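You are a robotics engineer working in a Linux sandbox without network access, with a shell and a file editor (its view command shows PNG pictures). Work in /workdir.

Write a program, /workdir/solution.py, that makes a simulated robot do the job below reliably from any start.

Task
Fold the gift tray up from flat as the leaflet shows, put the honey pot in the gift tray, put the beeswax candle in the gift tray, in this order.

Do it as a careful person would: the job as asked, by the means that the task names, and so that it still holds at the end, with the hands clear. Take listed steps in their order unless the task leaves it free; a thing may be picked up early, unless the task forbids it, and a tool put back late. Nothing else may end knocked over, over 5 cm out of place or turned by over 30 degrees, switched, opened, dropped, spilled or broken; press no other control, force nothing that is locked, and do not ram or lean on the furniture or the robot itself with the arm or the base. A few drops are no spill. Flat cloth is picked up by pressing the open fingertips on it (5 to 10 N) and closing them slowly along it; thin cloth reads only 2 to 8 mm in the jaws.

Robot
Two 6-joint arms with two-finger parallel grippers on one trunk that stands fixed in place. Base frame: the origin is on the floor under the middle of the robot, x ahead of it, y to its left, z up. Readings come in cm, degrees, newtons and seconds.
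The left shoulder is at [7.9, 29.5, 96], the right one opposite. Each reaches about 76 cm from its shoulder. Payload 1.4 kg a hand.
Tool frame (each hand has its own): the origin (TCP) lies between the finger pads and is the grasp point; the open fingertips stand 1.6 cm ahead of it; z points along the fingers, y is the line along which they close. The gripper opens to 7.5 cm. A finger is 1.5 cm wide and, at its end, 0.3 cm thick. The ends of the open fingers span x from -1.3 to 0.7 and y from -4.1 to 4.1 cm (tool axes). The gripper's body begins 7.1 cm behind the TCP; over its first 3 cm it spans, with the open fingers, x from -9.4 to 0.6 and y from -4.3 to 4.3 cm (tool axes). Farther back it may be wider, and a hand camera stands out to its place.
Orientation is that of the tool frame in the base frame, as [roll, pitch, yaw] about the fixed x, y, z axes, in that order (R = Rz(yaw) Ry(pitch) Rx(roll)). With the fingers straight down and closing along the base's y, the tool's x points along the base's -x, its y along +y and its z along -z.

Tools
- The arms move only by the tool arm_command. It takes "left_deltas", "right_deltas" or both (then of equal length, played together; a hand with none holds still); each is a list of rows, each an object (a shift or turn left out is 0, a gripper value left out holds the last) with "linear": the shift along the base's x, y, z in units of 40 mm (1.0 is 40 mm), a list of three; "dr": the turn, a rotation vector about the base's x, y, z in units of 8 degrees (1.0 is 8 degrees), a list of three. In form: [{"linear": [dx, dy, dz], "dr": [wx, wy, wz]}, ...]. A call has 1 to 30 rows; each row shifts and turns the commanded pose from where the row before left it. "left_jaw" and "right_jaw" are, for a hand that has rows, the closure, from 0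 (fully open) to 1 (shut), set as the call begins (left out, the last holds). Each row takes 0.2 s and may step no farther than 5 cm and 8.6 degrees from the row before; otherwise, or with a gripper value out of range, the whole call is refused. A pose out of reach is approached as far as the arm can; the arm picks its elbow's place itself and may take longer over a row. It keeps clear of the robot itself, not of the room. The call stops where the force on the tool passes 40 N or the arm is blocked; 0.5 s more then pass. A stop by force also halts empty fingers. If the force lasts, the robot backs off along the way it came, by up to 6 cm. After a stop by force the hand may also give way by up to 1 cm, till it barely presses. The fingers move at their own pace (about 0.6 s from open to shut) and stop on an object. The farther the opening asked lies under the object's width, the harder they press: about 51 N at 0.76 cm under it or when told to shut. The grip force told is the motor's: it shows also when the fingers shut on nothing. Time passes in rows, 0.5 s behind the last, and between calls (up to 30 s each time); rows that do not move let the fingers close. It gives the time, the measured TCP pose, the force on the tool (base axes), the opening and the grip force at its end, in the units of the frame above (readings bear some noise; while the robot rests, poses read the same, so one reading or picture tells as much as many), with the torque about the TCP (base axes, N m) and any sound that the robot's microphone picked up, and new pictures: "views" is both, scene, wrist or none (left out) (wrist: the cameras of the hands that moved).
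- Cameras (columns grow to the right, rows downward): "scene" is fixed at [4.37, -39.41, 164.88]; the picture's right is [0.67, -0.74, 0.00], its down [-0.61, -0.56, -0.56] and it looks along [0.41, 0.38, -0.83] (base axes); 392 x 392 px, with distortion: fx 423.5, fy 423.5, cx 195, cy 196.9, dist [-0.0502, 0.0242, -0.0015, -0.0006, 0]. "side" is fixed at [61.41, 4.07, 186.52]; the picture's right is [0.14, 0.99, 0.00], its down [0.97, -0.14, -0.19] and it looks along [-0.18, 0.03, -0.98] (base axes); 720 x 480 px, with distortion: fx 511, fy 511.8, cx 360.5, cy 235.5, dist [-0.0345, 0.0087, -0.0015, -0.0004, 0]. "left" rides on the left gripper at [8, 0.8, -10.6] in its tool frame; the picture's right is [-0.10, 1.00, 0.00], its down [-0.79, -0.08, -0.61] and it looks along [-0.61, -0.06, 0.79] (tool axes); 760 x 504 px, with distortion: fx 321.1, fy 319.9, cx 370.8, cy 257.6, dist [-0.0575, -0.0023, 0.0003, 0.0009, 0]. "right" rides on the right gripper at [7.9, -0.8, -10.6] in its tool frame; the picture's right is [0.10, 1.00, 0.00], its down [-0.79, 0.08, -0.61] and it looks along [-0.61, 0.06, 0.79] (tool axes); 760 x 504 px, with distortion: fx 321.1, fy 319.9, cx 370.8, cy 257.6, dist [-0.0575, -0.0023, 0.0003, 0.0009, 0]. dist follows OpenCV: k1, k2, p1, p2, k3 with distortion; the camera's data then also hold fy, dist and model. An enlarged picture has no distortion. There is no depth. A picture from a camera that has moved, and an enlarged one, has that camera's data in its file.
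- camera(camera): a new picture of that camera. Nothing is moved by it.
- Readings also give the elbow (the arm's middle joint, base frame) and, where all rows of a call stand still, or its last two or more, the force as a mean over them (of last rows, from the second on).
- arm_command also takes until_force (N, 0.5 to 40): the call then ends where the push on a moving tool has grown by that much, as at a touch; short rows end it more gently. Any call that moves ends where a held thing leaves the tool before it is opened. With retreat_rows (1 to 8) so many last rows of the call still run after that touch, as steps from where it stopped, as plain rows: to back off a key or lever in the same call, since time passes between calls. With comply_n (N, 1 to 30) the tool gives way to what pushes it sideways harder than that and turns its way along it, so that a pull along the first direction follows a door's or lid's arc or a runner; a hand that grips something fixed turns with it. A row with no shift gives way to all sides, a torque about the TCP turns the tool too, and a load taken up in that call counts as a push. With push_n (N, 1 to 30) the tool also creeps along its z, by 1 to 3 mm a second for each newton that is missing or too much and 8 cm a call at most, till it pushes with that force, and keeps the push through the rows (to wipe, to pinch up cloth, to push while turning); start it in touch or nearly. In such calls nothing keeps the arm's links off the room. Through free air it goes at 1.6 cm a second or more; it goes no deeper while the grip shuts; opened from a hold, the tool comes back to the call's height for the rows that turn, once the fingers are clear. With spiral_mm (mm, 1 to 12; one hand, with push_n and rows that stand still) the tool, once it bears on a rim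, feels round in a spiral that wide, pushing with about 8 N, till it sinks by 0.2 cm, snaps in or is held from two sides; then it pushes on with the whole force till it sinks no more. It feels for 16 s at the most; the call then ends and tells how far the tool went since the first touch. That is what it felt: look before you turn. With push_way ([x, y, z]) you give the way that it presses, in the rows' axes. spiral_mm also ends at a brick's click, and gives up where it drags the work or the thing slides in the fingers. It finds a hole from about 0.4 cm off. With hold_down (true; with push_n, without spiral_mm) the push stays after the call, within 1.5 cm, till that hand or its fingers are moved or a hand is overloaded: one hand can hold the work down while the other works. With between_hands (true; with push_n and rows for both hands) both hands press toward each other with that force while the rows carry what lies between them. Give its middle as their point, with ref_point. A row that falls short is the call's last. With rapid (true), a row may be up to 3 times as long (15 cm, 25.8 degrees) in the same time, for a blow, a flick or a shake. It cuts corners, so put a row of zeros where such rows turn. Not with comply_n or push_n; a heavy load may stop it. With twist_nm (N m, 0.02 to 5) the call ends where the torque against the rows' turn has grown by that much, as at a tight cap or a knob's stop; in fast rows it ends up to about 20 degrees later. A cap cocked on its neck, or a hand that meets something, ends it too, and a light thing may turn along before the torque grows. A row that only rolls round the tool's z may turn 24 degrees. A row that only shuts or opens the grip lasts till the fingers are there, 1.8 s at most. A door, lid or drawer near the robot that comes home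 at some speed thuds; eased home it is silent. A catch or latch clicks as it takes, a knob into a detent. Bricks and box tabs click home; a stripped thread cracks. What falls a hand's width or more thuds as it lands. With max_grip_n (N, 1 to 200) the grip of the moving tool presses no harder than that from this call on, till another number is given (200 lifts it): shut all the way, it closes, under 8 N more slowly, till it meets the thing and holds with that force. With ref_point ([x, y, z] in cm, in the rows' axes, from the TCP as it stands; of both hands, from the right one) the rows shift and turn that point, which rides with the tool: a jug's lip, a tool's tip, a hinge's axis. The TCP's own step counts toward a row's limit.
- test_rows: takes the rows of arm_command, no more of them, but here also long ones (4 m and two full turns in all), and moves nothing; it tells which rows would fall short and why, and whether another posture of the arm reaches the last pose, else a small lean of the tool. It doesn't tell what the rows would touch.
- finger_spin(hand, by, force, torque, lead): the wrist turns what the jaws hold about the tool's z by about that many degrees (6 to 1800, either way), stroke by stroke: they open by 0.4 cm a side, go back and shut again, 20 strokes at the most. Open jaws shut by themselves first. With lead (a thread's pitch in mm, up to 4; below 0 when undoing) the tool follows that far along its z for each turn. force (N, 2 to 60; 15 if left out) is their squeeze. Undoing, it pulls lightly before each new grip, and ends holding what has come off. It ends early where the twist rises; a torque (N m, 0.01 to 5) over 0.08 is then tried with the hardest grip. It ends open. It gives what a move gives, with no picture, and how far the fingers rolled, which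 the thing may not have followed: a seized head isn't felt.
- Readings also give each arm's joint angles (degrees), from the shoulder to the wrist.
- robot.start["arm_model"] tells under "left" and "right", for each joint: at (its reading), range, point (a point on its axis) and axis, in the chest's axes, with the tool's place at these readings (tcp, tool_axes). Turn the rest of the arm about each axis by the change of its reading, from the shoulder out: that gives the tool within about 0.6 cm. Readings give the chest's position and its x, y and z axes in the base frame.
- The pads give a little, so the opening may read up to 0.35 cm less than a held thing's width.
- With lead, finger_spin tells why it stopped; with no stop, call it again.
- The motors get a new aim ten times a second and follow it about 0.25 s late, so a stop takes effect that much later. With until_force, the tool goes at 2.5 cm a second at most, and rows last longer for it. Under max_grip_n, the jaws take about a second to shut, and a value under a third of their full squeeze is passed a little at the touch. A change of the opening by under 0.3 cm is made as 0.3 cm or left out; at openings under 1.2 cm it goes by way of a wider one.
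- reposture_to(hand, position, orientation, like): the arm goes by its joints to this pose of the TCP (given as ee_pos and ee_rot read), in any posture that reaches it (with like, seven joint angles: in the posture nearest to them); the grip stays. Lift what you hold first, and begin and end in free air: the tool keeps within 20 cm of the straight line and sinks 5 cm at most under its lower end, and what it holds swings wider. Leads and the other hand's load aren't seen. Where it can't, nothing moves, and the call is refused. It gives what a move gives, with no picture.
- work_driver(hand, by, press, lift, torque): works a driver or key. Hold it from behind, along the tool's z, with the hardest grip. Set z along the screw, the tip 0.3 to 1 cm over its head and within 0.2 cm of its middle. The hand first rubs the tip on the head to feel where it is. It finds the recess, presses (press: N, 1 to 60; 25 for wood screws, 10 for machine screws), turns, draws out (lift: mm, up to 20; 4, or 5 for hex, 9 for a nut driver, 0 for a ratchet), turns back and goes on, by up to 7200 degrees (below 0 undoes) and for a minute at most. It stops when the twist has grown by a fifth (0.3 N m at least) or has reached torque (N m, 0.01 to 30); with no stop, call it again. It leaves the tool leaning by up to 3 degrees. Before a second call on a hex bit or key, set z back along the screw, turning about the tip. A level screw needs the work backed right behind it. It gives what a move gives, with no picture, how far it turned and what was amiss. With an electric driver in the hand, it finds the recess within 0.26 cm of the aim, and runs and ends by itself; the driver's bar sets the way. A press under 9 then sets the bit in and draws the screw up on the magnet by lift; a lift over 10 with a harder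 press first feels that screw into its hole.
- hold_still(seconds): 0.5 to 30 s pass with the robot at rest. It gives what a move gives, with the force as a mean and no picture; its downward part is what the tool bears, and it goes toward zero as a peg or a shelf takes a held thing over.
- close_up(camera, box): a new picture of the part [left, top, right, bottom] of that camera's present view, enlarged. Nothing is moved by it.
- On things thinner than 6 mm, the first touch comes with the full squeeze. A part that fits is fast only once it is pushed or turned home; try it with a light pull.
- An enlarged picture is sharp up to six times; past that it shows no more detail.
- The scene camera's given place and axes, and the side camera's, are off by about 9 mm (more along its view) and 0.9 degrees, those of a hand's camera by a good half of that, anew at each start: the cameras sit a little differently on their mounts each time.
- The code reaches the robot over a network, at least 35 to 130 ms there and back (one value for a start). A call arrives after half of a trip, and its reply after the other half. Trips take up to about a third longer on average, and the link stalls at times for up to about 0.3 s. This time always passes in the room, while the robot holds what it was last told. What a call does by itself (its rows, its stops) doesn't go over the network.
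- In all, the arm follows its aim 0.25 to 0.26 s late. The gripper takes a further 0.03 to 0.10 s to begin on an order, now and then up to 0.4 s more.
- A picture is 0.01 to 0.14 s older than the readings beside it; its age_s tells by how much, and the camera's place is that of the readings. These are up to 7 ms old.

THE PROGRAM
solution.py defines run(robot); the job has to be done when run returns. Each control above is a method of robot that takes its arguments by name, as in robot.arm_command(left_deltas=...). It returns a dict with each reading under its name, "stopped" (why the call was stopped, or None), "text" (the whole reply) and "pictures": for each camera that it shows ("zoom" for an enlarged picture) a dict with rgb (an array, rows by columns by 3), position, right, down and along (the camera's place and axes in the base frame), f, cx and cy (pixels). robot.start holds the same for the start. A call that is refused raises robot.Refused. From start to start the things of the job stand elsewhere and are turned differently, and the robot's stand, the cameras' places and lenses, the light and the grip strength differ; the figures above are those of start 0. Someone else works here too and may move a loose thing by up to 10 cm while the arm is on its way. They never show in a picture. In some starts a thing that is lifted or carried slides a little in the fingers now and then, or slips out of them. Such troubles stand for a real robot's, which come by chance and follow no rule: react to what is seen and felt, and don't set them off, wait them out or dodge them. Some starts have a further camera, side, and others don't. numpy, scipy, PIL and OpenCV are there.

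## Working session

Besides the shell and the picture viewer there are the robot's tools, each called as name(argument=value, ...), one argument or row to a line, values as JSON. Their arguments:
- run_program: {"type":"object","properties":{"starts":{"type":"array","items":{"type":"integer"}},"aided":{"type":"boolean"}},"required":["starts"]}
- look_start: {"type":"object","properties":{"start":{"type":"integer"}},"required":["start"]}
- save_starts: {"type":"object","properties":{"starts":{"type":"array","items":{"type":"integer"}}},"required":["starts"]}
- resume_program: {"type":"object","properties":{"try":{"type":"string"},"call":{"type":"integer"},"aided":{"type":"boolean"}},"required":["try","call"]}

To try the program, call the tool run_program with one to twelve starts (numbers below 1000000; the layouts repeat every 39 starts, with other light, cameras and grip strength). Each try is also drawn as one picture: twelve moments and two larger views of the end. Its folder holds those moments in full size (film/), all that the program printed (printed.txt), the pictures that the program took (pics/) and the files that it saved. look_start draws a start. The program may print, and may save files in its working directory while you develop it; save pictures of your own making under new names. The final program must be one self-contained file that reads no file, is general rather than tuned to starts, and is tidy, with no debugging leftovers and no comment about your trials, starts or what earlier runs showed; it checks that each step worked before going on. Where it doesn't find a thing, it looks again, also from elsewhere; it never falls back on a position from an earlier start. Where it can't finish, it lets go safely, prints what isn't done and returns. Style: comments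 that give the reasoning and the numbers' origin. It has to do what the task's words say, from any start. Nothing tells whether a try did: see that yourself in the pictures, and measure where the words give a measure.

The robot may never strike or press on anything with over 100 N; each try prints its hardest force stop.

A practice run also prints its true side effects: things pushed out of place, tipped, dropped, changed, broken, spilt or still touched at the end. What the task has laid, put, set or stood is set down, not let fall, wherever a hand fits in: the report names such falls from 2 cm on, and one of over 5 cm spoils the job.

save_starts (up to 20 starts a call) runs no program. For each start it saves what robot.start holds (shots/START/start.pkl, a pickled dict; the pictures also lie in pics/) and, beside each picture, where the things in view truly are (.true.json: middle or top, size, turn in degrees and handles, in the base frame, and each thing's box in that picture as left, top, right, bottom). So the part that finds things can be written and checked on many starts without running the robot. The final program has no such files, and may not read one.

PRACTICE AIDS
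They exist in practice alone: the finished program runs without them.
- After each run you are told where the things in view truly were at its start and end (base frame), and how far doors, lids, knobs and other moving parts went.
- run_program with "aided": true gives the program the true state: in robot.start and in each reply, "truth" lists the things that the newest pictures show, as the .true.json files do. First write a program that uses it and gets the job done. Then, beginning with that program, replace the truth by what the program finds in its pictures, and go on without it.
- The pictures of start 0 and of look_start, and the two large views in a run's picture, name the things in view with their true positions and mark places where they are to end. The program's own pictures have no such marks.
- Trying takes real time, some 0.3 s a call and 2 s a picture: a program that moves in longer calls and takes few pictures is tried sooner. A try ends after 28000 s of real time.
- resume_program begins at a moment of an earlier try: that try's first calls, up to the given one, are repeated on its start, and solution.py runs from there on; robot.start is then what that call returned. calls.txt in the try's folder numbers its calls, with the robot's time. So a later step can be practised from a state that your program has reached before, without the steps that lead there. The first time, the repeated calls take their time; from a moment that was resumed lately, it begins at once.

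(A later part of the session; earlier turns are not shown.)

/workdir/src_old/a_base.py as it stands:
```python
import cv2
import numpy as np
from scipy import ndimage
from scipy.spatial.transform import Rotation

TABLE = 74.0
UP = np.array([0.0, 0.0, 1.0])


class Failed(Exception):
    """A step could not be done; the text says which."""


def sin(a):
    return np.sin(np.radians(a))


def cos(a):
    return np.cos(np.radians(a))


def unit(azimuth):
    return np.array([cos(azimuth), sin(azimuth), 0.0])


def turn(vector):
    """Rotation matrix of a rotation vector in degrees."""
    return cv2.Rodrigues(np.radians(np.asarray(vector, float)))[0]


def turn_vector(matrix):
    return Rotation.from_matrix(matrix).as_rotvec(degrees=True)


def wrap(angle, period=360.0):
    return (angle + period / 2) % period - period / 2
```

```bash
cd /workdir && ls && wc -l src/*.py && cat src/a_base.py src/b_model.py
```

```text
cal.pkl
dev
edges.py
geo.py
lagfit.py
last.sh
layouts.npy
lg.py
m_scene.png
m_side.png
mk.py
mont.py
out.txt
pics
rect.png
rect.py
runs
shots
show.sh
solution.py
src
src_old
start0
summ.py
t.py
t10.py
t11.py
t12.py
t2.py
t3.py
t4.py
t5.py
t6.py
t7.py
t8.py
t9.py
txt.py
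v.png
   50 src/a_base.py
  160 src/b_model.py
  154 src/c_arm.py
  327 src/d_see.py
  212 src/e_move.py
  313 src/f_job.py
 1216 total
import copy
import itertools

import cv2
import numpy as np
from scipy import ndimage
from scipy.spatial.transform import Rotation

# Lengths are in cm, angles in degrees, forces in N. TABLE is the top's nominal height: the
# calibration shifts each arm's frame until the flat blank lies at it.
TABLE = 74.0
FORWARD, LEFT, UP = np.eye(3)
SIGNS = (1, -1)


class Failed(Exception):
    """A step could not be done; the text says why."""


def sin(a):
    return np.sin(np.radians(a))


def cos(a):
    return np.cos(np.radians(a))


def angle_of(x, y):
    return np.degrees(np.arctan2(y, x))


def unit(azimuth):
    return np.array([cos(azimuth), sin(azimuth), 0.0])


def turn(vector):
    """Rotation matrix of a rotation vector in degrees."""
    return cv2.Rodrigues(np.radians(np.asarray(vector, float)))[0]


def turn_vector(matrix):
    return Rotation.from_matrix(matrix).as_rotvec(degrees=True)


def wrap(angle, period=360.0):
    return (angle + period / 2) % period - period / 2


def length(vector):
    return np.linalg.norm(vector, axis=-1)


# ---------------------------------------------------------------- the tray's shape

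# The blank as measured flat, in cm from the floor's middle: u runs along it, v across it.
CARD = 0.3
WALL_HINGE, WALL_EDGE = 5.65, 11.0
EAR_HINGE = 8.49
OUTER_HINGE, TOP_HINGE, INNER_HINGE, INNER_EDGE = 8.83, 14.14, 14.81, 20.0


def make_panels():
    """name -> (parent, hinge point, hinge axis, outline, cut edges as runs of corners)."""
    floor = [(8.8, 5.65), (-8.8, 5.65), (-8.8, -5.65), (8.8, -5.65)]
    panels = {"floor": (None, None, None, floor, [])}
    for s in SIGNS:
        wall = [(8.58, s * WALL_HINGE), (8.58, s * WALL_EDGE), (-8.58, s * WALL_EDGE), (-8.58, s * WALL_HINGE)]
        panels["wall", s] = ("floor", (0, s * WALL_HINGE), (s, 0), wall, [wall[1:3]])
        for e in SIGNS:
            ear = [(e * u, s * v) for u, v in ((8.58, 10.78), (11.3, 10.6), (13.8, 9.25), (13.8, 6.35),
                                               (13.45, 6.0), (8.58, 6.0))]
            panels["ear", e, s] = (("wall", s), (e * EAR_HINGE, 0), (0, -e), ear, [ear])
    for e in SIGNS:
        parent = "floor"
        for name, u0, u1, v0, v1 in (("outer", OUTER_HINGE, TOP_HINGE, 5.8, 5.8),
                                     ("top", TOP_HINGE, INNER_HINGE, 5.4, 5.4),
                                     ("inner", INNER_HINGE, INNER_EDGE, 5.35, 5.13)):
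            box = [(e * u0, v0), (e * u1, v1), (e * u1, -v1), (e * u0, -v0)]
            cuts = [] if name == "top" else [box[:2], box[2:]]
            if name == "inner":
                cuts += [[(e * u, v0), (e * u, v1)] for u, v0, v1 in (
                    (u1, -1.8, 1.8), (u1, 4.2, 5.1), (u1, -4.2, -5.1), (20.33, 2.2, 3.8), (20.33, -2.2, -3.8))]
            panels[name, e] = (parent, (e * u0, 0), (0, -e), box, cuts)
            parent = (name, e)
    return panels


PANELS = make_panels()
HINGES = [name for name in PANELS if name != "floor"]


def make_edge_points(spacing=0.45):
    """Points along every cut edge and floor slot: panel number, place, direction out of the card."""
    number, place, outward = [], [], []

    def add(k, a, b, inside):
        a, b = np.array(a), np.array(b)
        length = np.linalg.norm(b - a)
        normal = np.array([b[1] - a[1], a[0] - b[0]]) / length
        normal *= np.sign(normal @ (a - inside))
        count = int(length / spacing)
        for t in (np.arange(count) + 0.5) / max(count, 1):
            number.append(k)
            place.append([*(a + t * (b - a)), 0.0])
            outward.append([*normal, 0.0])

    for k, (_, _, _, outline, cuts) in enumerate(PANELS.values()):
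        for run in cuts:
            for a, b in zip(run, run[1:]):
                add(k, a, b, np.mean(outline, 0))
    for e in SIGNS:
        for s in SIGNS:
            add(0, (e * 8.0, s * 1.9), (e * 8.0, s * 4.1), np.zeros(2))
            add(0, (e * 8.0, s * 1.8), (e * 8.46, s * 1.8), np.zeros(2))
            add(0, (e * 8.0, s * 4.17), (e * 8.46, s * 4.17), np.array([0, s * 9.0]))
    return np.array(number), np.array(place), np.array(outward)


EDGE_PANEL, EDGE_PLACE, EDGE_OUT = make_edge_points()


class Tray:
    """The tray's state as one vector: middle (3), lean (2), direction of u (1), then each crease's angle."""

    def __init__(self, state):
        self.state = state

    @property
    def middle(self):
        return self.state[:3].copy()

    @property
    def yaw(self):
        return self.state[5]

    @property
    def axes(self):
        return turn([*self.state[3:5], 0]) @ turn(self.yaw * UP)

    def __getitem__(self, hinge):
        return self.state[6 + HINGES.index(hinge)]

    def __setitem__(self, hinge, angle):
        self.state[6 + HINGES.index(hinge)] = angle

    def copy(self):
        return Tray(self.state.copy())

    def at(self, u, v, z=0.0):
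        """A point of the base frame; z counts from the floor's underside."""
        return self.state[:3] + self.axes @ [u, v, z]

    def local(self, point):
        return (point - self.state[:3]) @ self.axes

    def move(self, vector=np.zeros(3), about=np.zeros(3), shift=np.zeros(3)):
        """Turns the whole tray about a point, then shifts it."""
        axes = turn(vector) @ self.axes
        self.state[:3] = about + turn(vector) @ (self.state[:3] - about) + shift
        lean = np.cross(UP, axes[:, 2]) / np.sinc(np.arccos(min(axes[2, 2], 1.0)) / np.pi)
        self.state[3:5] = np.degrees(lean[:2])
        self.state[5] = angle_of(*(turn(-np.degrees(lean)) @ axes)[:2, 0])
        return self

    def lay(self):
        self.state[2:5] = TABLE, 0.0, 0.0
        return self

    def folded(self, hinge, angle):
        tray = self.copy()
        tray[hinge] = angle
        return tray

    def frame(self, panel):
        return [part[1 + HINGES.index(panel)] for part in self.frames()]

    def place(self, panel, hold):
        """The hand's pose for a grip on a panel."""
        rotation, shift = self.frame(panel)
        return Pose(rotation @ hold.point + shift, rotation @ hold.axes)

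    def hold_of(self, panel, pose):
        """The grip that a hand in this pose has on a panel."""
        rotation, shift = self.frame(panel)
        axes = rotation.T @ pose.axes
        return on_panel(*((pose.point - shift) @ rotation)[:2], angle_of(*axes[:2, 2]), np.sign(axes[2, 1]))

    def frames(self):
        """Each panel's rotation and shift, from the flat blank's middle plane into the base frame."""
        frames = {"floor": (self.axes, self.at(0, 0, CARD / 2))}
        for name, angle in zip(HINGES, self.state[6:]):
            parent, point, axis = PANELS[name][:3]
            point, fold = np.array([*point, 0.0]), turn(np.array([*axis, 0.0]) * angle)
            rotation, shift = frames[parent]
            frames[name] = (rotation @ fold, shift + rotation @ (point - fold @ point))
        return np.array([r for r, _ in frames.values()]), np.array([t for _, t in frames.values()])

    def outlines(self):
        """The corners of every panel in the base frame."""
        return [np.c_[panel[3], np.zeros(len(panel[3]))] @ rotation.T + shift
                for rotation, shift, panel in zip(*self.frames(), PANELS.values())]

    def rim(self):
        """Points along all panels' outlines."""
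        return np.concatenate([c + t * (np.roll(c, 1, 0) - c) for c in self.outlines() for t in (0, 0.25, 0.5, 0.75)])

    def stages(self, middle, spin):
        """Five states on the way to a place and through a turn about the vertical."""
        shift = np.array([*middle[:2], TABLE]) - self.middle
        return [self.copy().move(part * spin * UP, self.middle, part * shift) for part in np.linspace(0, 1, 5)]
```

```bash
cd /workdir && cat src/c_arm.py src/e_move.py
```

```text
# ---------------------------------------------------------------- the arms

DOWN = np.diag([-1.0, 1.0, -1.0])
TIP = np.array([0.0, 0.0, 1.7])
# Link lengths and ranges are those of the robot's arm_model, whose third joint never moves.
SHOULDER, WRIST = np.array([6.0, 30.0, 96.0]), np.array([4.4, 0.0, 16.63])
UPPER_ARM, FOREARM, FOREARM_BEND, HAND_LINK = 26.4, 25.224, 13.76, 7.4
RANGES = np.array([[-148, 173], [-88, 118], [FOREARM_BEND, 175], [-88, 88], [2, 178], [-118, 118]])
# Each joint is a spring (N m per degree) behind dry friction, which leaves it this many degrees short.
STIFFNESS = np.radians([80, 80, 80, 10, 10, 10])
LAG = np.array([0.3, 1.1, 0.85, 0.8, 0.75, 0.65])


class Pose:
    """The point between the fingertips, the tool's axes, and the force to press with there."""

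    def __init__(self, point, axes, force=np.zeros(3)):
        self.point, self.axes, self.force = np.array(point, float), axes, np.array(force, float)

    def moved(self, shift):
        return Pose(self.point + shift, self.axes)

    def turned(self, vector, about):
        rotation = turn(vector)
        return Pose(about + rotation @ (self.point - about), rotation @ self.axes)

    def back(self, distance):
        return self.moved(-distance * self.axes[:, 2])

    def pressing(self, force):
        return Pose(self.point, self.axes, force)

    def towards(self, other, part):
        return Pose(self.point + part * (other.point - self.point),
                    turn(part * turn_vector(other.axes @ self.axes.T)) @ self.axes,
                    self.force + part * (other.force - self.force))


def pointing(camera, tilt=0.0, way=0.0):
    """Tool axes with the camera at one azimuth and the fingers tilted from straight down toward another."""
    return turn(tilt * unit(way - 90)) @ turn((camera - 180) * UP) @ DOWN


def touching(point, axes, gap=0.0):
    """The pose that has the lowest corner of the fingertips (1.5 by 0.3 cm each) at a point."""
    return Pose(point + axes[:, :2] @ (np.clip(axes[2, :2] / 0.1, -1, 1) * [0.75, gap / 2 + 0.3]), axes)


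def on_panel(u, v, heading, flip):
    """A grip on a panel, in the flat blank's axes: where the fingertips are and which way they point."""
    return Pose([u, v, 0], np.c_[flip * unit(heading + 90), flip * UP, unit(heading)])


def forward(side, joints):
    """TCP and tool axes for six joint angles."""
    swing, pitch = turn(-side * joints[0] * UP), sum(joints[1:4]) - 180
    links = np.array([joints[1], joints[1] + joints[2] - FOREARM_BEND, pitch + 180])
    reach = np.array([UPPER_ARM, FOREARM, HAND_LINK])
    axes = swing @ turn(pitch * LEFT) @ turn(side * (joints[4] - 90) * FORWARD) @ turn(side * joints[5] * UP) @ DOWN
    wrist = SHOULDER * [1, side, 1] + swing @ [2 + reach @ sin(links), 0, reach @ cos(links)]
    return wrist + axes @ WRIST, axes


def inverse(side, tcp, axes):
    """Joint angles for tool poses (any number at once), and how many degrees they keep from their limits."""
    wrist = tcp - axes @ WRIST - SHOULDER * [1, side, 1]
    swing = angle_of(wrist[..., 0], wrist[..., 1])
    rows = np.moveaxis(axes @ DOWN, (-2, -1), (0, 1))
    outward, across = cos(swing) * rows[0] + sin(swing) * rows[1], cos(swing) * rows[1] - sin(swing) * rows[0]
    pitch = angle_of(rows[2, 2], outward[2])
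    r = length(wrist[..., :2]) - 2 + HAND_LINK * sin(pitch)
    z = wrist[..., 2] + HAND_LINK * cos(pitch)
    span = np.hypot(r, z)
    elbow = np.degrees(np.arccos(np.clip((span ** 2 - UPPER_ARM ** 2 - FOREARM ** 2) / (2 * UPPER_ARM * FOREARM), -1, 1)))
    lift = angle_of(z, r) - angle_of(UPPER_ARM + FOREARM * cos(elbow), FOREARM * sin(elbow))
    elbow = elbow + FOREARM_BEND
    joints = np.stack([-side * swing, lift, elbow, pitch + 180 - lift - elbow,
                       90 - side * np.degrees(np.arcsin(np.clip(across[2], -1, 1))),
                       side * angle_of(across[1], across[0])], -1)
    # Near full stretch the elbow's angle says little, so each cm of reach left counts as 5 degrees.
    spare = np.minimum(joints - RANGES[:, 0], RANGES[:, 1] - joints).min(-1)
    return joints, np.minimum(spare, 5 * (UPPER_ARM + FOREARM - span))


class Arm:
    """One arm: its calibration, what it was last told, and the commands that bring it to a pose."""

    def __init__(self, name, side, reply):
        self.name, self.side = name, side
        # Camera shift (3) and turn (3) on the hand, joint offsets (6), shift of the whole arm (3).
        self.error = np.zeros(15)
        self.read(reply)
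        self.adopt(self.measured)
        picture = reply["pictures"][name]
        tcp, axes = forward(side, self.measured)
        self.mount = (picture["position"] - tcp) @ axes, np.array([picture[k] for k in ("right", "down", "along")]) @ axes

    def read(self, reply):
        axes = Rotation.from_euler("xyz", reply[self.name + "_ee_rot"], degrees=True).as_matrix()
        self.measured = inverse(self.side, np.array(reply[self.name + "_ee_pos"], float), axes)[0]
        self.gap = reply[self.name + "_finger_gap"]

    def adopt(self, joints):
        """Takes these joint angles as what the robot now holds as its command."""
        self.planned, self.sent = joints.copy(), forward(self.side, joints)
        self.way, self.force = np.zeros(6), np.zeros(3)

    def true_pose(self, joints, error=None):
        error = self.error if error is None else error
        tcp, axes = forward(self.side, joints + error[6:12])
        return Pose(tcp + error[12:] + axes @ TIP, axes)

    @property
    def pose(self):
        return self.true_pose(self.measured)

    @property
    def aim(self):
        return self.true_pose(self.planned).pressing(self.force)

    def solve(self, points, axes):
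        joints, spare = inverse(self.side, points - axes @ TIP - self.error[12:], axes)
        return joints - self.error[6:12], spare

    def joints_in(self, view):
        """The joint readings at which a picture of this hand's camera was taken."""
        axes = view.axes.T @ self.mount[1]
        return inverse(self.side, view.position - axes @ self.mount[0], axes)[0]

    def place_camera(self, view, hand, error):
        view.position = hand.point + hand.axes @ (self.mount[0] + error[:3] - TIP)
        view.axes = self.mount[1] @ (hand.axes @ turn(error[3:6])).T

    def command(self, pose):
        """The TCP pose to ask for: ahead by each joint's lag, and by the spring travel that gives the force."""
        joints, spare = self.solve(pose.point, pose.axes)
        if spare < 0:
            raise Failed(f"the {self.name} hand cannot reach")
        self.way = np.clip(self.way + (joints - self.planned) / 0.1, -1, 1)
        self.planned, self.force = joints, pose.force
        ahead = joints + LAG * self.way
        if pose.force.any():
            here = self.true_pose(joints).point
            levers = np.array([self.true_pose(joints + step).point - here for step in 0.01 * np.eye(6)])
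            ahead += levers / np.radians(0.01) / 100 @ pose.force / STIFFNESS
        return forward(self.side, ahead)


def row(start, end, part=1.0):
    """One row of arm_command: that part of the way between two TCP poses, in its units of 4 cm and 8 degrees."""
    return {"linear": (part * (end[0] - start[0]) / 4).tolist(),
            "dr": (part * turn_vector(end[1] @ start[1].T) / 8).tolist()}


# ---------------------------------------------------------------- moving

OPEN = 7.5
# Balls round the hand (x, y, z from the TCP, radius): body, finger rail, wrist, camera and its stalk.
HAND = np.array([[-4.4, 0, -11.6, 4.8], [-4.4, 3.2, -9.2, 2.6], [-4.4, -3.2, -9.2, 2.6], [-4.4, 0, -17.5, 4.3],
                 [-7.6, 0, -8.9, 2.0], [8.4, 0, -11.8, 2.0], [3.5, 0, -13.0, 1.5]])
FINGER = np.array([[-0.2, 0.3, 0.5, 1.0], [-1.5, 0.5, -2.4, 1.7], [-3.0, 0.7, -5.4, 2.3]])
# The robot's guard keeps the hand off its own beam, which acts like a box up to this x and z.
BEAM = np.array([16.0, 86.0])
# Hands pass over the table at this height, above the pot and the upright end flaps (11.5 cm).
CRUISE = TABLE + 14


def balls(poses, gap):
    """Centres (pose, ball, 3) and radii of the balls round the hand; the fingers' come last."""
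    fingers = FINGER + [0, gap / 2, 0, 0]
    local = np.r_[HAND, fingers, fingers * [1, -1, 1, 1]]
    points, axes = np.array([p.point for p in poses]), np.array([p.axes for p in poses])
    return points[:, None] + (local[:, :3] - TIP) @ axes.transpose(0, 2, 1), local[:, 3]


def apart(poses, gap, others, other_gap):
    """The least distance between two hands that go through these poses together."""
    (a, radii), (b, other_radii) = balls(poses, gap), balls(others, other_gap)
    return (length(a[:, :, None] - b[:, None]) - radii[:, None] - other_radii).min()


class Mover:
    """The robot's calls, with the arms' friction, calibration and surroundings taken into account."""

    def __init__(self, robot):
        self.robot = robot
        self.arms = [Arm("left", 1, robot.start), Arm("right", -1, robot.start)]
        self.tracker = Tracker(self.arms)
        self.tray = self.tracker.tray
        self.edge = None
        self.things = {}
        self.heard = ""

    def arm(self, side):
        return self.arms[0 if side > 0 else 1]

    def other(self, arm):
        return self.arm(-arm.side)

    def call(self, control, **arguments):
        try:
            reply = getattr(self.robot, control)(**arguments)
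        except self.robot.Refused as refusal:
            raise Failed(f"a move was refused ({refusal})")
        for arm in self.arms:
            arm.read(reply)
        self.heard += " ".join(str(reply[key]) for key in reply if "sound" in key)
        return reply

    def wait(self, seconds):
        self.call("hold_still", seconds=seconds)

    def synchronise(self, arm):
        """Makes the robot's command for this hand a known one; the hand must be in free air."""
        tcp, axes = forward(arm.side, arm.measured)
        joints = arm.measured.copy()
        self.call("reposture_to", hand=arm.name, position=tcp.tolist(),
                  orientation=Rotation.from_matrix(axes).as_euler("xyz", degrees=True).tolist())
        arm.adopt(joints)

    def move(self, paths, pace=1.0, gaps=None, rest=0, **options):
        """Takes hands through equally long lists of poses in step, at pace cm a row, and sets their openings."""
        gaps = gaps or {}
        starts = {arm: arm.aim for arm in paths}
        steps = []
        for ends in zip(*paths.values()):
            legs = list(zip(starts.values(), ends))
            count = int(np.ceil(max(max(length(b.point - a.point) / pace, length(b.force - a.force) / 5,
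                                        length(turn_vector(b.axes @ a.axes.T)) / min(7.5, 7 * pace), 0.1)
                                    for a, b in legs)))
            steps += [[a.towards(b, (k + 1) / count) for a, b in legs] for k in range(count)]
            starts = dict(zip(paths, ends))
        for k, arm in enumerate(paths):
            if steps and self.spare(arm, [step[k] for step in steps]) < 0:
                raise Failed(f"the {arm.name} hand cannot reach")
        rows = {arm: [] for arm in [*paths, *gaps]}
        for step in steps:
            commands = {arm: arm.command(pose) for arm, pose in zip(paths, step)}
            # A row may be 5 cm and 8.6 degrees long at most.
            count = int(max(max(length(end[0] - arm.sent[0]) / 4.8, length(turn_vector(end[1] @ arm.sent[1].T)) / 8.4)
                            for arm, end in commands.items())) + 1
            for arm in rows:
                rows[arm] += [row(arm.sent, commands[arm], 1 / count) if arm in paths else {}] * count
                arm.sent = commands.get(arm, arm.sent)
        total = max(len(next(iter(rows.values()))) + rest, 1)
        size = int(np.ceil(total / np.ceil(total / 30)))
        for first in range(0, total, size):
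            arguments = {f"{arm.name}_deltas": (rows[arm] + [{}] * total)[first:min(first + size, total)] for arm in rows}
            arguments.update({f"{arm.name}_jaw": 1 - gap / OPEN for arm, gap in gaps.items()})
            reply = self.call("arm_command", **arguments, **options)
            trouble = reply["stopped"] or next((key for key in reply if "out of reach" in key), None)
            if trouble:
                for arm in paths:
                    arm.adopt(arm.measured)
                raise Failed(f"a move ended early ({trouble})")

    def go(self, arm, *poses, gap=None, **options):
        self.move({arm: list(poses)}, gaps=None if gap is None else {arm: gap}, **options)

    def grip(self, arm, gap, **options):
        """Opens or shuts the fingers, and gives them the time for it."""
        self.move({}, gaps={arm: gap}, rest=4, **options)

    def above(self, arm, pose, height):
        """The pose raised to a height, and eased toward a comfortable one as far as the joints need it."""
        raised = pose.moved(max(height - pose.point[2], 0) * UP)
        outward = (pose.point - SHOULDER * [1, arm.side, 1])[:2]
        away = angle_of(*outward)
        camera = away + 180 + np.clip(wrap(angle_of(*pose.axes[:2, 0]) - away - 180), -100, 100)
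        easy = Pose(raised.point - max(length(outward) - 50, 0) * unit(away), pointing(camera, 20, away))
        eased = [raised.towards(easy, part) for part in np.linspace(0, 1, 9)]
        return max(eased, key=lambda candidate: min(self.spare(arm, [candidate]), 4))

    def route(self, arm, goal, height=CRUISE):
        """Poses that lead up to a height, across by the joints, and down to a goal."""
        ends = [self.above(arm, pose, height) for pose in (arm.aim, goal)]
        first, last = (arm.solve(pose.point, pose.axes)[0] for pose in ends)
        across = []
        for part in np.linspace(0, 1, int(abs(last - first).max() / 20) + 2)[1:-1]:
            pose = arm.true_pose(first + part * (last - first))
            pose.point[2] = ends[0].point[2] * (1 - part) + ends[1].point[2] * part
            across.append(self.above(arm, pose, height))
        return [ends[0]] + across + [ends[1], goal]

    def routes(self, goals, height=CRUISE):
        routes = {arm: self.route(arm, goal, height) for arm, goal in goals.items()}
        count = max(map(len, routes.values()))
        return {arm: r[:-2] + r[-2:-1] * (count - len(r) + 1) + r[-1:] for arm, r in routes.items()}

    def travel(self, goals, height=CRUISE, gaps=None):
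        """Brings free hands to their goals at the same time."""
        self.move(self.routes(goals, height), pace=3.5, gaps=gaps, rest=1)

    def parking(self, arm):
        return Pose([34, 30 * arm.side, CRUISE + 4], pointing(180))

    def park(self, *arms):
        self.travel({arm: self.parking(arm) for arm in arms})

    def spare(self, arm, poses):
        return arm.solve(np.array([p.point for p in poses]), np.array([p.axes for p in poses]))[1].min()

    def room(self, arm, poses, gap=0.0, tray=None, ignore=None):
        """The least clearance (cm) of a hand in these poses; 4 degrees to a joint's limit count as 1 cm."""
        centres, radii = balls(poses, gap)
        body, body_radii = centres[:, :len(HAND)], radii[:len(HAND)]
        rooms = [self.spare(arm, poses) / 4, (body[..., 2] - body_radii).min() - TABLE + 1,
                 (length(np.maximum(body[..., ::2] - BEAM, 0)) - body_radii).min() + 1]
        for name, foot in self.things.items():
            if name != ignore:
                beyond = np.stack([length((centres - foot)[..., :2]) - 2.6, (centres - foot)[..., 2] - 6.5], -1)
                rooms.append((length(np.maximum(beyond, 0)) - radii).min())
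        if self.edge is not None:
            # The leaflet's stand is at the back of the table; the hands keep to the front 40 cm.
            rooms.append(self.edge + 42 - (centres[..., 0] + radii).max())
        if tray:
            rooms.append((length(body[:, :, None] - tray.rim()) - body_radii[:, None]).min() + 1)
        self.rooms = rooms
        return min(rooms)

    def berth(self, *trays):
        """How far the tray in these states stays from the pot and the candle."""
        rim = np.concatenate([tray.rim() for tray in trays])
        return min(length((rim - foot)[:, :2]).min() - 2.6 for foot in self.things.values())

    def ease(self, arm, poses, *arguments, **options):
        """A posture's score: its room, up to 3 cm, less a little for a twisted wrist."""
        twist = abs(arm.solve(poses[0].point, poses[0].axes)[0][5])
        return min(self.room(arm, poses, *arguments, **options), 3) * (1 - twist / 800)

    def allowed(self, paths):
        """Asks the robot whether its own guards would let hands through these poses in step."""
        rows = {}
        for arm, poses in paths.items():
            ends = [arm.sent, *map(copy.copy(arm).command, poses)]
            rows[f"{arm.name}_deltas"] = [row(a, b) for a, b in zip(ends, ends[1:])]
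        return "short" not in self.robot.test_rows(**rows)["text"]

    def choose(self, options, what, height=CRUISE):
        """The best of (score, {arm: poses}, ...) that the robot allows, with the way there at a height, if any."""
        for score, paths, *more in sorted(options, key=lambda option: -option[0])[:25]:
            routes = self.routes({arm: poses[0] for arm, poses in paths.items()}, height) if height else {}
            whole = {arm: routes.get(arm, [None])[:-1] + poses for arm, poses in paths.items()}
            if score > 0 and min(self.spare(*path) for path in whole.items()) > 0.5 and self.allowed(whole):
                return paths, *more
        raise Failed(f"no posture was found to {what}")

    def picture(self, arm):
        view = View(self.robot.camera(camera=arm.name)["pictures"][arm.name])
        return view, arm.joints_in(view)

    def look(self, *arms, span=1.5, loaded=False):
        """Fits the tray in new pictures of these hands, searching wider if it is not where it was expected."""
        pictures = [(arm, *self.picture(arm)) for arm in arms]
        unfit = [picture for picture in pictures if not self.tracker.fit(*picture, span, 4 * span, loaded)]
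        if len(unfit) < len(pictures):
            for picture in unfit:
                self.tracker.fit(*picture, 0.5, 2, loaded)
        else:
            lean = 6.0 * (abs(self.tray.state[3:5]).max() > 2)
            self.tracker.doubt(6, 20, lean, {h: 8.0 for h in HINGES if self.tray[h] > 5})
            if not any([self.tracker.fit(*picture, 12, 30, loaded) for picture in pictures]):
                raise Failed("the tray was not seen")
        return [view for _, view, _ in pictures]
```

```bash
cd /workdir && cat src/f_job.py; cat mk.py; ls dev; cat dev/x1.py
```

```text
# ---------------------------------------------------------------- the job

# A crease springs back by about this much once it has been held bent for some seconds.
SPRING_BACK, SETTING_TIME = 35.0, 8.0
# Walls that lean in would catch the inner end wall, so they are set just short of upright.
WALL_ANGLE = 87.0
SCOOP_GAP = 5.5


def leanings(tilts=(14, 28), ways=range(0, 360, 45), cameras=range(90, 271, 45)):
    """(tilt, tool axes) for a finger that only has to press."""
    return [(tilt, pointing(camera, tilt, way)) for camera in cameras
            for tilt, way in [(0, 0), *itertools.product(tilts, ways)]]


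class Job(Mover):
    def survey(self):
        """Calibrates the arms on the flat blank, and finds it, the table's edge, the pot and the candle."""
        start = self.robot.start["pictures"]
        shots = [(arm, view, arm.joints_in(view)) for arm in self.arms for view in [View(start[arm.name])]]
        for arm in self.arms:
            self.synchronise(arm)
        # From the outside across the table, then back at its front edge, then forward at the things.
        stations = [((38, 27, 97), 110, 5, 0), ((30, 18, 93), 165, 15, 180), ((30, 27, 99), 180, 8, 0),
                    ((34, 36, 95), 200, 4, 180), ((33, 16, 96), 215, 4, 180)]
        for number, ((x, y, z), camera, tilt, way) in enumerate(stations):
            self.travel({arm: Pose([x, y * arm.side, z], pointing(camera * arm.side, tilt, way)) for arm in self.arms},
                        gaps=dict.fromkeys(self.arms, OPEN))
            shots += [(arm, *self.picture(arm)) for arm in self.arms]
            if number == 2:
                for arm in self.arms:
                    self.tracker.seat_camera(arm, [view for owner, view, _ in shots if owner is arm])
            if number >= 2 and self.make_out(shots):
                return
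        raise Failed("the blank, the table's edge, the pot or the candle was not found")

    def make_out(self, shots):
        """Tries to find everything in the survey's pictures, taking the newest ones first."""
        self.tray.state[[0, 1, 5]] = 42, 0, 0
        self.tray.state[:] = search([view for _, view, _ in shots[-2:]], self.tray, 26, 2.0, 90, 5.0).state
        self.tracker.doubt(10, 30)
        sights = []
        for arm, view, joints in shots[::-1]:
            if self.tracker.fit(arm, view, joints, 6, 10):
                sights.append((arm, view, joints))
        for arm, view, joints in sights:
            arm.place_camera(view, arm.true_pose(joints), arm.error)
        if not all(sum(owner is arm for owner, _, _ in sights) >= 2 for arm in self.arms):
            return False
        self.edge = find_table_edge([view for _, view, _ in sights], 0)
        if self.edge is None:
            return False
        for name in SHAPES:
            self.things[name] = find_thing(name, [(view, self.tray) for _, view, _ in sights],
                                           (self.edge + 4, -55), (self.edge + 40, 62))
        self.things = {name: foot for name, foot in self.things.items() if foot is not None}
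        return len(self.things) == len(SHAPES)

    def watching(self, arm):
        """A pose beside the tray from which this hand's camera sees all of it."""
        x, y, _ = self.tray.middle
        return Pose([np.clip(x - 2, 31, 40), np.clip(y * arm.side + 26, 20, 40) * arm.side, CRUISE + 3],
                    pointing(120 * arm.side))

    def withdraw(self, arm, distance=4.5):
        """Draws a hand straight back out of the work, and sets it to watch."""
        self.go(arm, arm.aim.back(distance), pace=1.5)
        self.travel({arm: self.watching(arm)})

    def has_moved(self, *arms):
        """Looks at the tray once more, and tells whether it is no longer where the hands were sent for it."""
        before = self.tray.copy()
        self.look(*arms)
        return length(self.tray.middle - before.middle) > 1.5 or abs(wrap(self.tray.yaw - before.yaw)) > 6

    # ---- sliding the flat blank

    def slide(self, stages):
        """Slides the flat blank through these states with a fingertip of each hand pressed on it."""
        tray = self.tray
        choices = {arm: [] for arm in self.arms}
        for arm, (u, v) in itertools.product(self.arms, itertools.product((-11.5, -6, 0, 6, 11.5), (-8.5, 0, 8.5))):
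            points = np.array([stage.at(u, v, CARD) for stage in stages])
            if points[:, 0].min() > self.edge + 3 and (points[2] - stages[2].middle)[1] * arm.side > 4:
                # Fingers that point the way they go put no load on the soft wrist.
                way = (points[-1] - points[0]) / (length(points[-1] - points[0]) + 2)
                postures = [(self.ease(arm, poses[::2]) + axes[:, 2] @ way - tilt / 150, poses)
                            for tilt, axes in leanings() for poses in [[touching(point, axes) for point in points]]]
                choices[arm] += sorted(postures, key=lambda posture: -posture[0])[:4]
        # Fingers far apart and on opposite sides of the middle steer best.
        options = [(min(a, b, apart(left[::2], 0, right[::2], 0) - 5) + length(left[0].point - right[0].point) / 30
                    - length(left[0].point + right[0].point - 2 * tray.middle) / 20,
                    {arm: [poses[0].moved(4 * UP)] + poses for arm, poses in zip(self.arms, (left, right))})
                   for (a, left), (b, right) in itertools.product(*choices.values())]
        paths, = self.choose(options, "slide the blank")
        self.travel({arm: poses[0] for arm, poses in paths.items()}, gaps=dict.fromkeys(self.arms, 0.0))
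        if self.has_moved(*self.arms):
            return
        press = -4.5 * UP
        self.move({arm: [poses[1].moved(0.5 * UP), poses[1].pressing(press)] for arm, poses in paths.items()}, pace=1.2)
        # The soft arms trail and the fingers creep, so what is still missing is seen and made up.
        goal = stages[-1]
        for _ in range(5):
            spin, shift = wrap(goal.yaw - tray.yaw), goal.middle - tray.middle
            if abs(spin) < 4 and length(shift) < 0.9:
                break
            drags = {arm: [arm.aim.turned(part * spin * UP, tray.middle).moved(part * shift * [1, 1, 0]).point
                           for part in np.linspace(0.25, 1, 4)] for arm in self.arms}
            drags = {arm: [Pose(point, arm.aim.axes, press) for point in points] for arm, points in drags.items()}
            if (min(self.room(arm, poses) for arm, poses in drags.items()) < 0.3 or not self.allowed(drags)
                    or max(length(arm.aim.point - arm.pose.point) for arm in self.arms) > 3.5):
                break
            self.move(drags, pace=1.5, rest=2)
            tray.move(0.7 * spin * UP, tray.middle, 0.7 * shift).lay()
            self.tracker.doubt(2, 10)
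            self.look(*self.arms, span=4, loaded=True)
        self.move({arm: [arm.pose, arm.pose.moved(6 * UP)] for arm in self.arms}, pace=2.5, rest=1)
        self.tracker.doubt(1, 4)
        self.look(*self.arms)

    def bring_to_edge(self):
        """Lays the blank lengthwise toward the robot, with one end flap out over the table's edge."""
        tray = self.tray
        for _ in range(8):
            askew, (x, y, _) = wrap(tray.yaw, 180), tray.middle
            plans = [tray.stages([self.edge + 9 if abs(askew) < 40 else max(self.edge + 13, 32), lane],
                                 np.clip(-askew, -50, 50)) for lane in np.arange(-14, 15, 2)]
            # Both hands work best in the middle, but the blank must pass the pot and the candle.
            stages = max(plans, key=lambda plan: 10 * min(self.berth(*plan[1:]), 3) - abs(plan[-1].middle[1]))
            if abs(askew) < 7 and abs(x - self.edge - 9) < 1.5 and abs(y - stages[-1].middle[1]) < 4:
                return
            self.slide(stages)
        raise Failed("the blank could not be brought to the table's edge")

    # ---- folding

    def swing(self, arm, hinge, hold, angle):
        """Turns a gripped panel about its crease; the table holds the floor against it."""
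        angles = np.linspace(self.tray.lay()[hinge], angle, int(abs(angle - self.tray[hinge]) / 12) + 2)
        self.go(arm, *[self.tray.folded(hinge, a).place(hinge, hold) for a in angles], pace=0.9, rest=1)
        self.tray[hinge] = angle

    def crease(self, arm, hinge, hold, aim, slack):
        """Overbends a gripped panel till it stands at an angle by itself; the fingers end open round it."""
        bend = aim + SPRING_BACK
        for _ in range(4):
            self.swing(arm, hinge, hold, bend)
            self.wait(SETTING_TIME)
            self.swing(arm, hinge, hold, aim)
            self.grip(arm, 3.0)
            self.tracker.doubt(0.6, 3, folds=dict.fromkeys(HINGES, 1.5) | {hinge: 8})
            self.look(self.other(arm), arm)
            miss = aim - self.tray[hinge]
            if abs(miss) < slack:
                return
            bend = bend + miss if (bend - aim) * miss > 0 else aim + np.sign(miss) * (SPRING_BACK - 4)
            hold = self.seize(arm, hinge)
        raise Failed("a crease did not take")

    def seize(self, arm, panel):
        """Shuts the fingers on the panel that stands between them."""
        hold = self.tray.hold_of(panel, arm.pose)
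        self.go(arm, self.tray.place(panel, hold))
        self.grip(arm, 0)
        return hold

    def wall_holds(self, s, places=(-3, 0, 3), leans=(-30, -15, 0, 15, 30)):
        return [on_panel(u, s * (WALL_HINGE + 2.3), lean - 90 * s, flip)
                for u in places for lean in leans for flip in SIGNS]

    def first_wall(self):
        """Seesaws the blank on the table's edge, slips a finger under a long wall, and folds it."""
        tray = self.tray
        far, options = np.sign(tray.axes[0, 0]), []
        for hand in self.arms:
            presser, s = self.other(hand), int(far * hand.side)
            wall, grips, presses = ("wall", s), [], []
            for hold in self.wall_holds(s, (3 * far, 5.5 * far)):
                swing = [tray.folded(wall, a).place(wall, hold) for a in (35, 80, 125)]
                # The lower fingertip goes 2.4 cm in under the wall, clear of the table, where it would jam.
                entry = touching(tray.at(hold.point[0], s * (WALL_EDGE - 2.4), 0.6), swing[0].axes, SCOOP_GAP)
                outside = entry.moved(4.5 * s * tray.axes[:, 1])
                poses = [outside.moved(3 * UP), outside, entry]
                grips.append((min(self.ease(hand, poses, SCOOP_GAP), self.ease(hand, swing)), poses))
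            for lever, v, tilt, way in itertools.product((2.6, 1.9, 1.2), (2.5, 4.5), (15, 22, 30, 36), (0, 30)):
                point = tray.at(0, -s * v, CARD)
                point += tray.axes[:, 0] * (self.edge - lever - point[0]) / tray.axes[0, 0]
                touch = touching(point, pointing(180, tilt, 180 - hand.side * way))
                poses = [touch.moved(3 * UP), touch, touch.moved(-0.35 * lever * UP)]
                # The nearer to the robot, the more the hand has to lean back over the rising blank.
                shy = max(17.5 - 0.11 * tilt * cos(way) - touch.point[0], 0)
                presses.append((min(self.ease(presser, poses), 1.5) + lever / 2 - max(tilt - 22, 0) / 20 - shy, poses, lever))
            options += [(min(a, apart(scoop[1:], SCOOP_GAP, press[1:], 0) - 3) + b / 2, {hand: scoop, presser: press},
                         hand, wall, lever)
                        for a, scoop in sorted(grips, key=lambda grip: -grip[0])[:2] for b, press, lever in presses]
        paths, hand, wall, lever = self.choose(options, "seesaw the blank")
        presser = self.other(hand)
        self.travel({arm: poses[0] for arm, poses in paths.items()}, gaps={hand: SCOOP_GAP, presser: 0})
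        if self.has_moved(*self.arms):
            return
        self.move({arm: poses[1:2] for arm, poses in paths.items()})
        scoop, flat, rise = paths[hand][2], tray.copy(), 0.0
        spot = flat.local(scoop.point) * [1, 0, 0] + [0, wall[1] * WALL_EDGE, 0]
        span = flat.at(*spot)[0] - self.edge
        for _ in range(5):
            more = np.clip((3.0 - rise) / span, -0.1, 0.2)
            self.go(presser, presser.aim.moved(-1.8 * lever * more * UP), pace=0.3, rest=1)
            tray.move(-np.degrees(more) * LEFT, np.array([self.edge, 0, TABLE]))
            self.tracker.doubt(0.7, 2, 6, {h: 3.0 for h in HINGES})
            self.look(presser, hand)
            rise = tray.at(*spot)[2] - TABLE
            if 2.0 < rise < 4.4:
                break
        else:
            raise Failed("the blank did not tip up")
        self.go(hand, scoop.moved((tray.at(*spot) - flat.at(*spot)) * [1, 1, 0]), pace=0.8)
        self.go(presser, presser.aim.moved(2 * UP), pace=0.5)
        tray.state[:] = flat.state
        self.withdraw(presser, 3)
        self.grip(hand, 0)
        tray[wall] = 32
        self.tracker.doubt(1.0, 3, 3, {wall: 5})
        self.look(presser, hand, loaded=True)
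        hold = tray.hold_of(wall, hand.pose)
        self.crease(hand, wall, hold, WALL_ANGLE, 3.5)
        self.withdraw(hand)

    def take_wall(self, options, what):
        """Grips a standing wall from above, in the best of the planned ways; None if the tray has moved."""
        paths, arm, wall, hold, *more = self.choose(options, what)
        self.travel({arm: paths[arm][0]}, gaps={arm: 3.5})
        if self.has_moved(*self.arms):
            return None
        pose = self.tray.place(wall, hold)
        self.go(arm, pose.back(4.5), pose)
        self.grip(arm, 0)
        return arm, wall, self.tray.hold_of(wall, arm.pose), *more

    def hand_over(self, panel, pivots, holds, reach, angles):
        """One hand tips the tray up by a standing wall, and the other takes a panel that lay flat."""
        tray, options = self.tray, []
        worker = self.arm(np.sign((tray.frame(panel)[0] @ holds[0].point + tray.frame(panel)[1] - tray.middle)[1]))
        holder = self.other(worker)
        for tipped in pivots:
            takes = []
            for hold in holds:
                pose = tipped.place(panel, hold)
                poses = [pose.back(reach), pose] + [tipped.copy().lay().folded(panel, a).place(panel, hold) for a in angles]
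                takes.append((self.ease(worker, poses, 3.0), poses, hold))
            a, take, hold = max(takes, key=lambda option: option[0])
            for wall in [("wall", s) for s in SIGNS if tray["wall", s] > 60]:
                for grip in self.wall_holds(wall[1]):
                    poses = [tray.place(wall, grip).back(4.5), tray.place(wall, grip), tipped.place(wall, grip)]
                    b = min(self.ease(holder, poses + [poses[2].back(4.5)], 3.0), apart(poses[2:], 0, take[1:2], 3.0) - 5)
                    options.append((min(a, b, self.berth(tipped)) + 0.1 * (a + b), {holder: poses}, holder, wall, grip, tipped, hold))
        before = tray.copy()
        taken = self.take_wall(options, "tip the tray up")
        if not taken:
            return None
        _, wall, grip, tipped, hold = taken
        tipped = tipped.copy().move(wrap(tray.yaw - before.yaw) * UP, before.middle, tray.middle - before.middle)
        self.go(holder, tipped.place(wall, grip), pace=0.7)
        tray.state[:] = tipped.state
        self.tracker.doubt(0.8, 3, 4, dict.fromkeys(HINGES, 4))
        self.travel({worker: tray.place(panel, hold).back(reach + 1)}, gaps={worker: 4.0})
        self.look(worker, holder)
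        pose = tray.place(panel, hold)
        self.go(worker, pose.back(reach), pose)
        self.grip(worker, 0)
        hold = tray.hold_of(panel, worker.pose)
        self.grip(holder, 3.0)
        self.withdraw(holder)
        tray.state[6:] = before.state[6:]
        tray.lay()[panel] = angles[0]
        self.go(worker, tray.place(panel, hold), pace=0.8)
        return worker, hold

    def second_wall(self):
        tray = self.tray
        s = min(SIGNS, key=lambda s: tray["wall", s])
        pivots = [tray.copy().move(s * 28 * tray.axes[:, 0], tray.at(0, -s * WALL_HINGE), 0.2 * UP + s * over * tray.axes[:, 1])
                  for over in (0, 4, 8)]
        taken = self.hand_over(("wall", s), pivots, self.wall_holds(s), 4.5, (35, 80, 125))
        if taken:
            self.crease(taken[0], ("wall", s), taken[1], WALL_ANGLE, 3.5)
            self.withdraw(taken[0])

    def turn_across(self):
        """Sets the tray down crosswise, so that each hand has one of its ends."""
        tray, options = self.tray, []
        for spin, lane in itertools.product(wrap(np.array([90, -90]) - tray.yaw), (-6, -3, 0, 3, 6)):
            stages = tray.stages([max(self.edge + 7, 32), lane], spin)
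            berth = min(self.berth(*stages[1:]) - 1, 3) - abs(lane) / 6
            for arm, s in itertools.product(self.arms, SIGNS):
                for hold in self.wall_holds(s, (0,)):
                    poses = [stage.place(("wall", s), hold) for stage in stages[::2]]
                    poses = [poses[0].back(4.5)] + poses + [poses[-1].back(4.5)]
                    options.append((min(self.ease(arm, poses, 3.0), berth) + berth / 10, {arm: poses}, arm, ("wall", s), hold, stages))
        taken = self.take_wall(options, "turn the tray")
        if taken:
            arm, wall, hold, stages = taken
            self.go(arm, arm.aim.moved(UP), *[stage.place(wall, hold).moved(UP) for stage in stages[1:]],
                    stages[-1].place(wall, hold))
            self.grip(arm, 3.0)
            tray.state[:] = stages[-1].state
            self.tracker.doubt(1, 4)
            self.withdraw(arm)
            self.look(*self.arms)

    def steps(self):
        return [self.survey, self.bring_to_edge, self.first_wall, self.second_wall, self.turn_across]
import sys,glob,pickle,base64,zlib
# mk.py final | mk.py K1 [run K0]: builds solution.py
s=''.join(open(f).read() for f in sorted(glob.glob('src/*.py')))
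if sys.argv[1]!='final':
    state,k0,n0='',0,0
    if len(sys.argv)>2:
        d=glob.glob(f'runs/{sys.argv[2]}*')[0]; k0=int(sys.argv[3]); b=open(f'{d}/state{k0}.pkl','rb').read(); n0=pickle.loads(b)[0]
        state=base64.b64encode(zlib.compress(b)).decode(); print('resume',d[5:],'call',n0)
    s+=open('dev/truth.py').read()+f'STATE={state!r}\nK0={k0}\nK1={sys.argv[1]}\nN0={n0}\n'+open('dev/hook.py').read()
import os
if os.environ.get("X"): s+=open("dev/"+os.environ["X"]+".py").read()
open('solution.py','w').write(s); compile(s,'solution.py','exec')
cam.py
dry.py
e1.py
e10.py
e11.py
e12.py
e13.py
e2.py
e3.py
e4.py
e5.py
e6.py
e7.py
e8.py
e9.py
hook.py
imp.py
kin.py
lib0.py
probe.py
tfit.py
truth.py
why.py
x1.py
def crease(self,arm,hinge,hold,aim,slack):
    P=self.robot; o=self.other(arm)
    def T(): P.camera(camera=o.name); return true_tray(P.truth,self.tray)[hinge]
    for bend,t in ((60,8),(90,8),(90,20),(110,0.5),(110,8),(122,8),(122,25),(30,8),(122,8)):
        self.swing(arm,hinge,hold,bend); a=T(); self.wait(t); b=T()
        self.swing(arm,hinge,hold,max(0.6*bend,50)); self.grip(arm,6); c=T(); self.wait(5); d=T()
        print(bend,t,'held',a,b,'rest',c,d)
        self.tray[hinge]=d; self.tracker.doubt(0.6,3,folds={hinge:2}); self.look(o,arm); hold=self.seize(arm,hinge)
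    raise Failed('done')
Job.crease=crease
```

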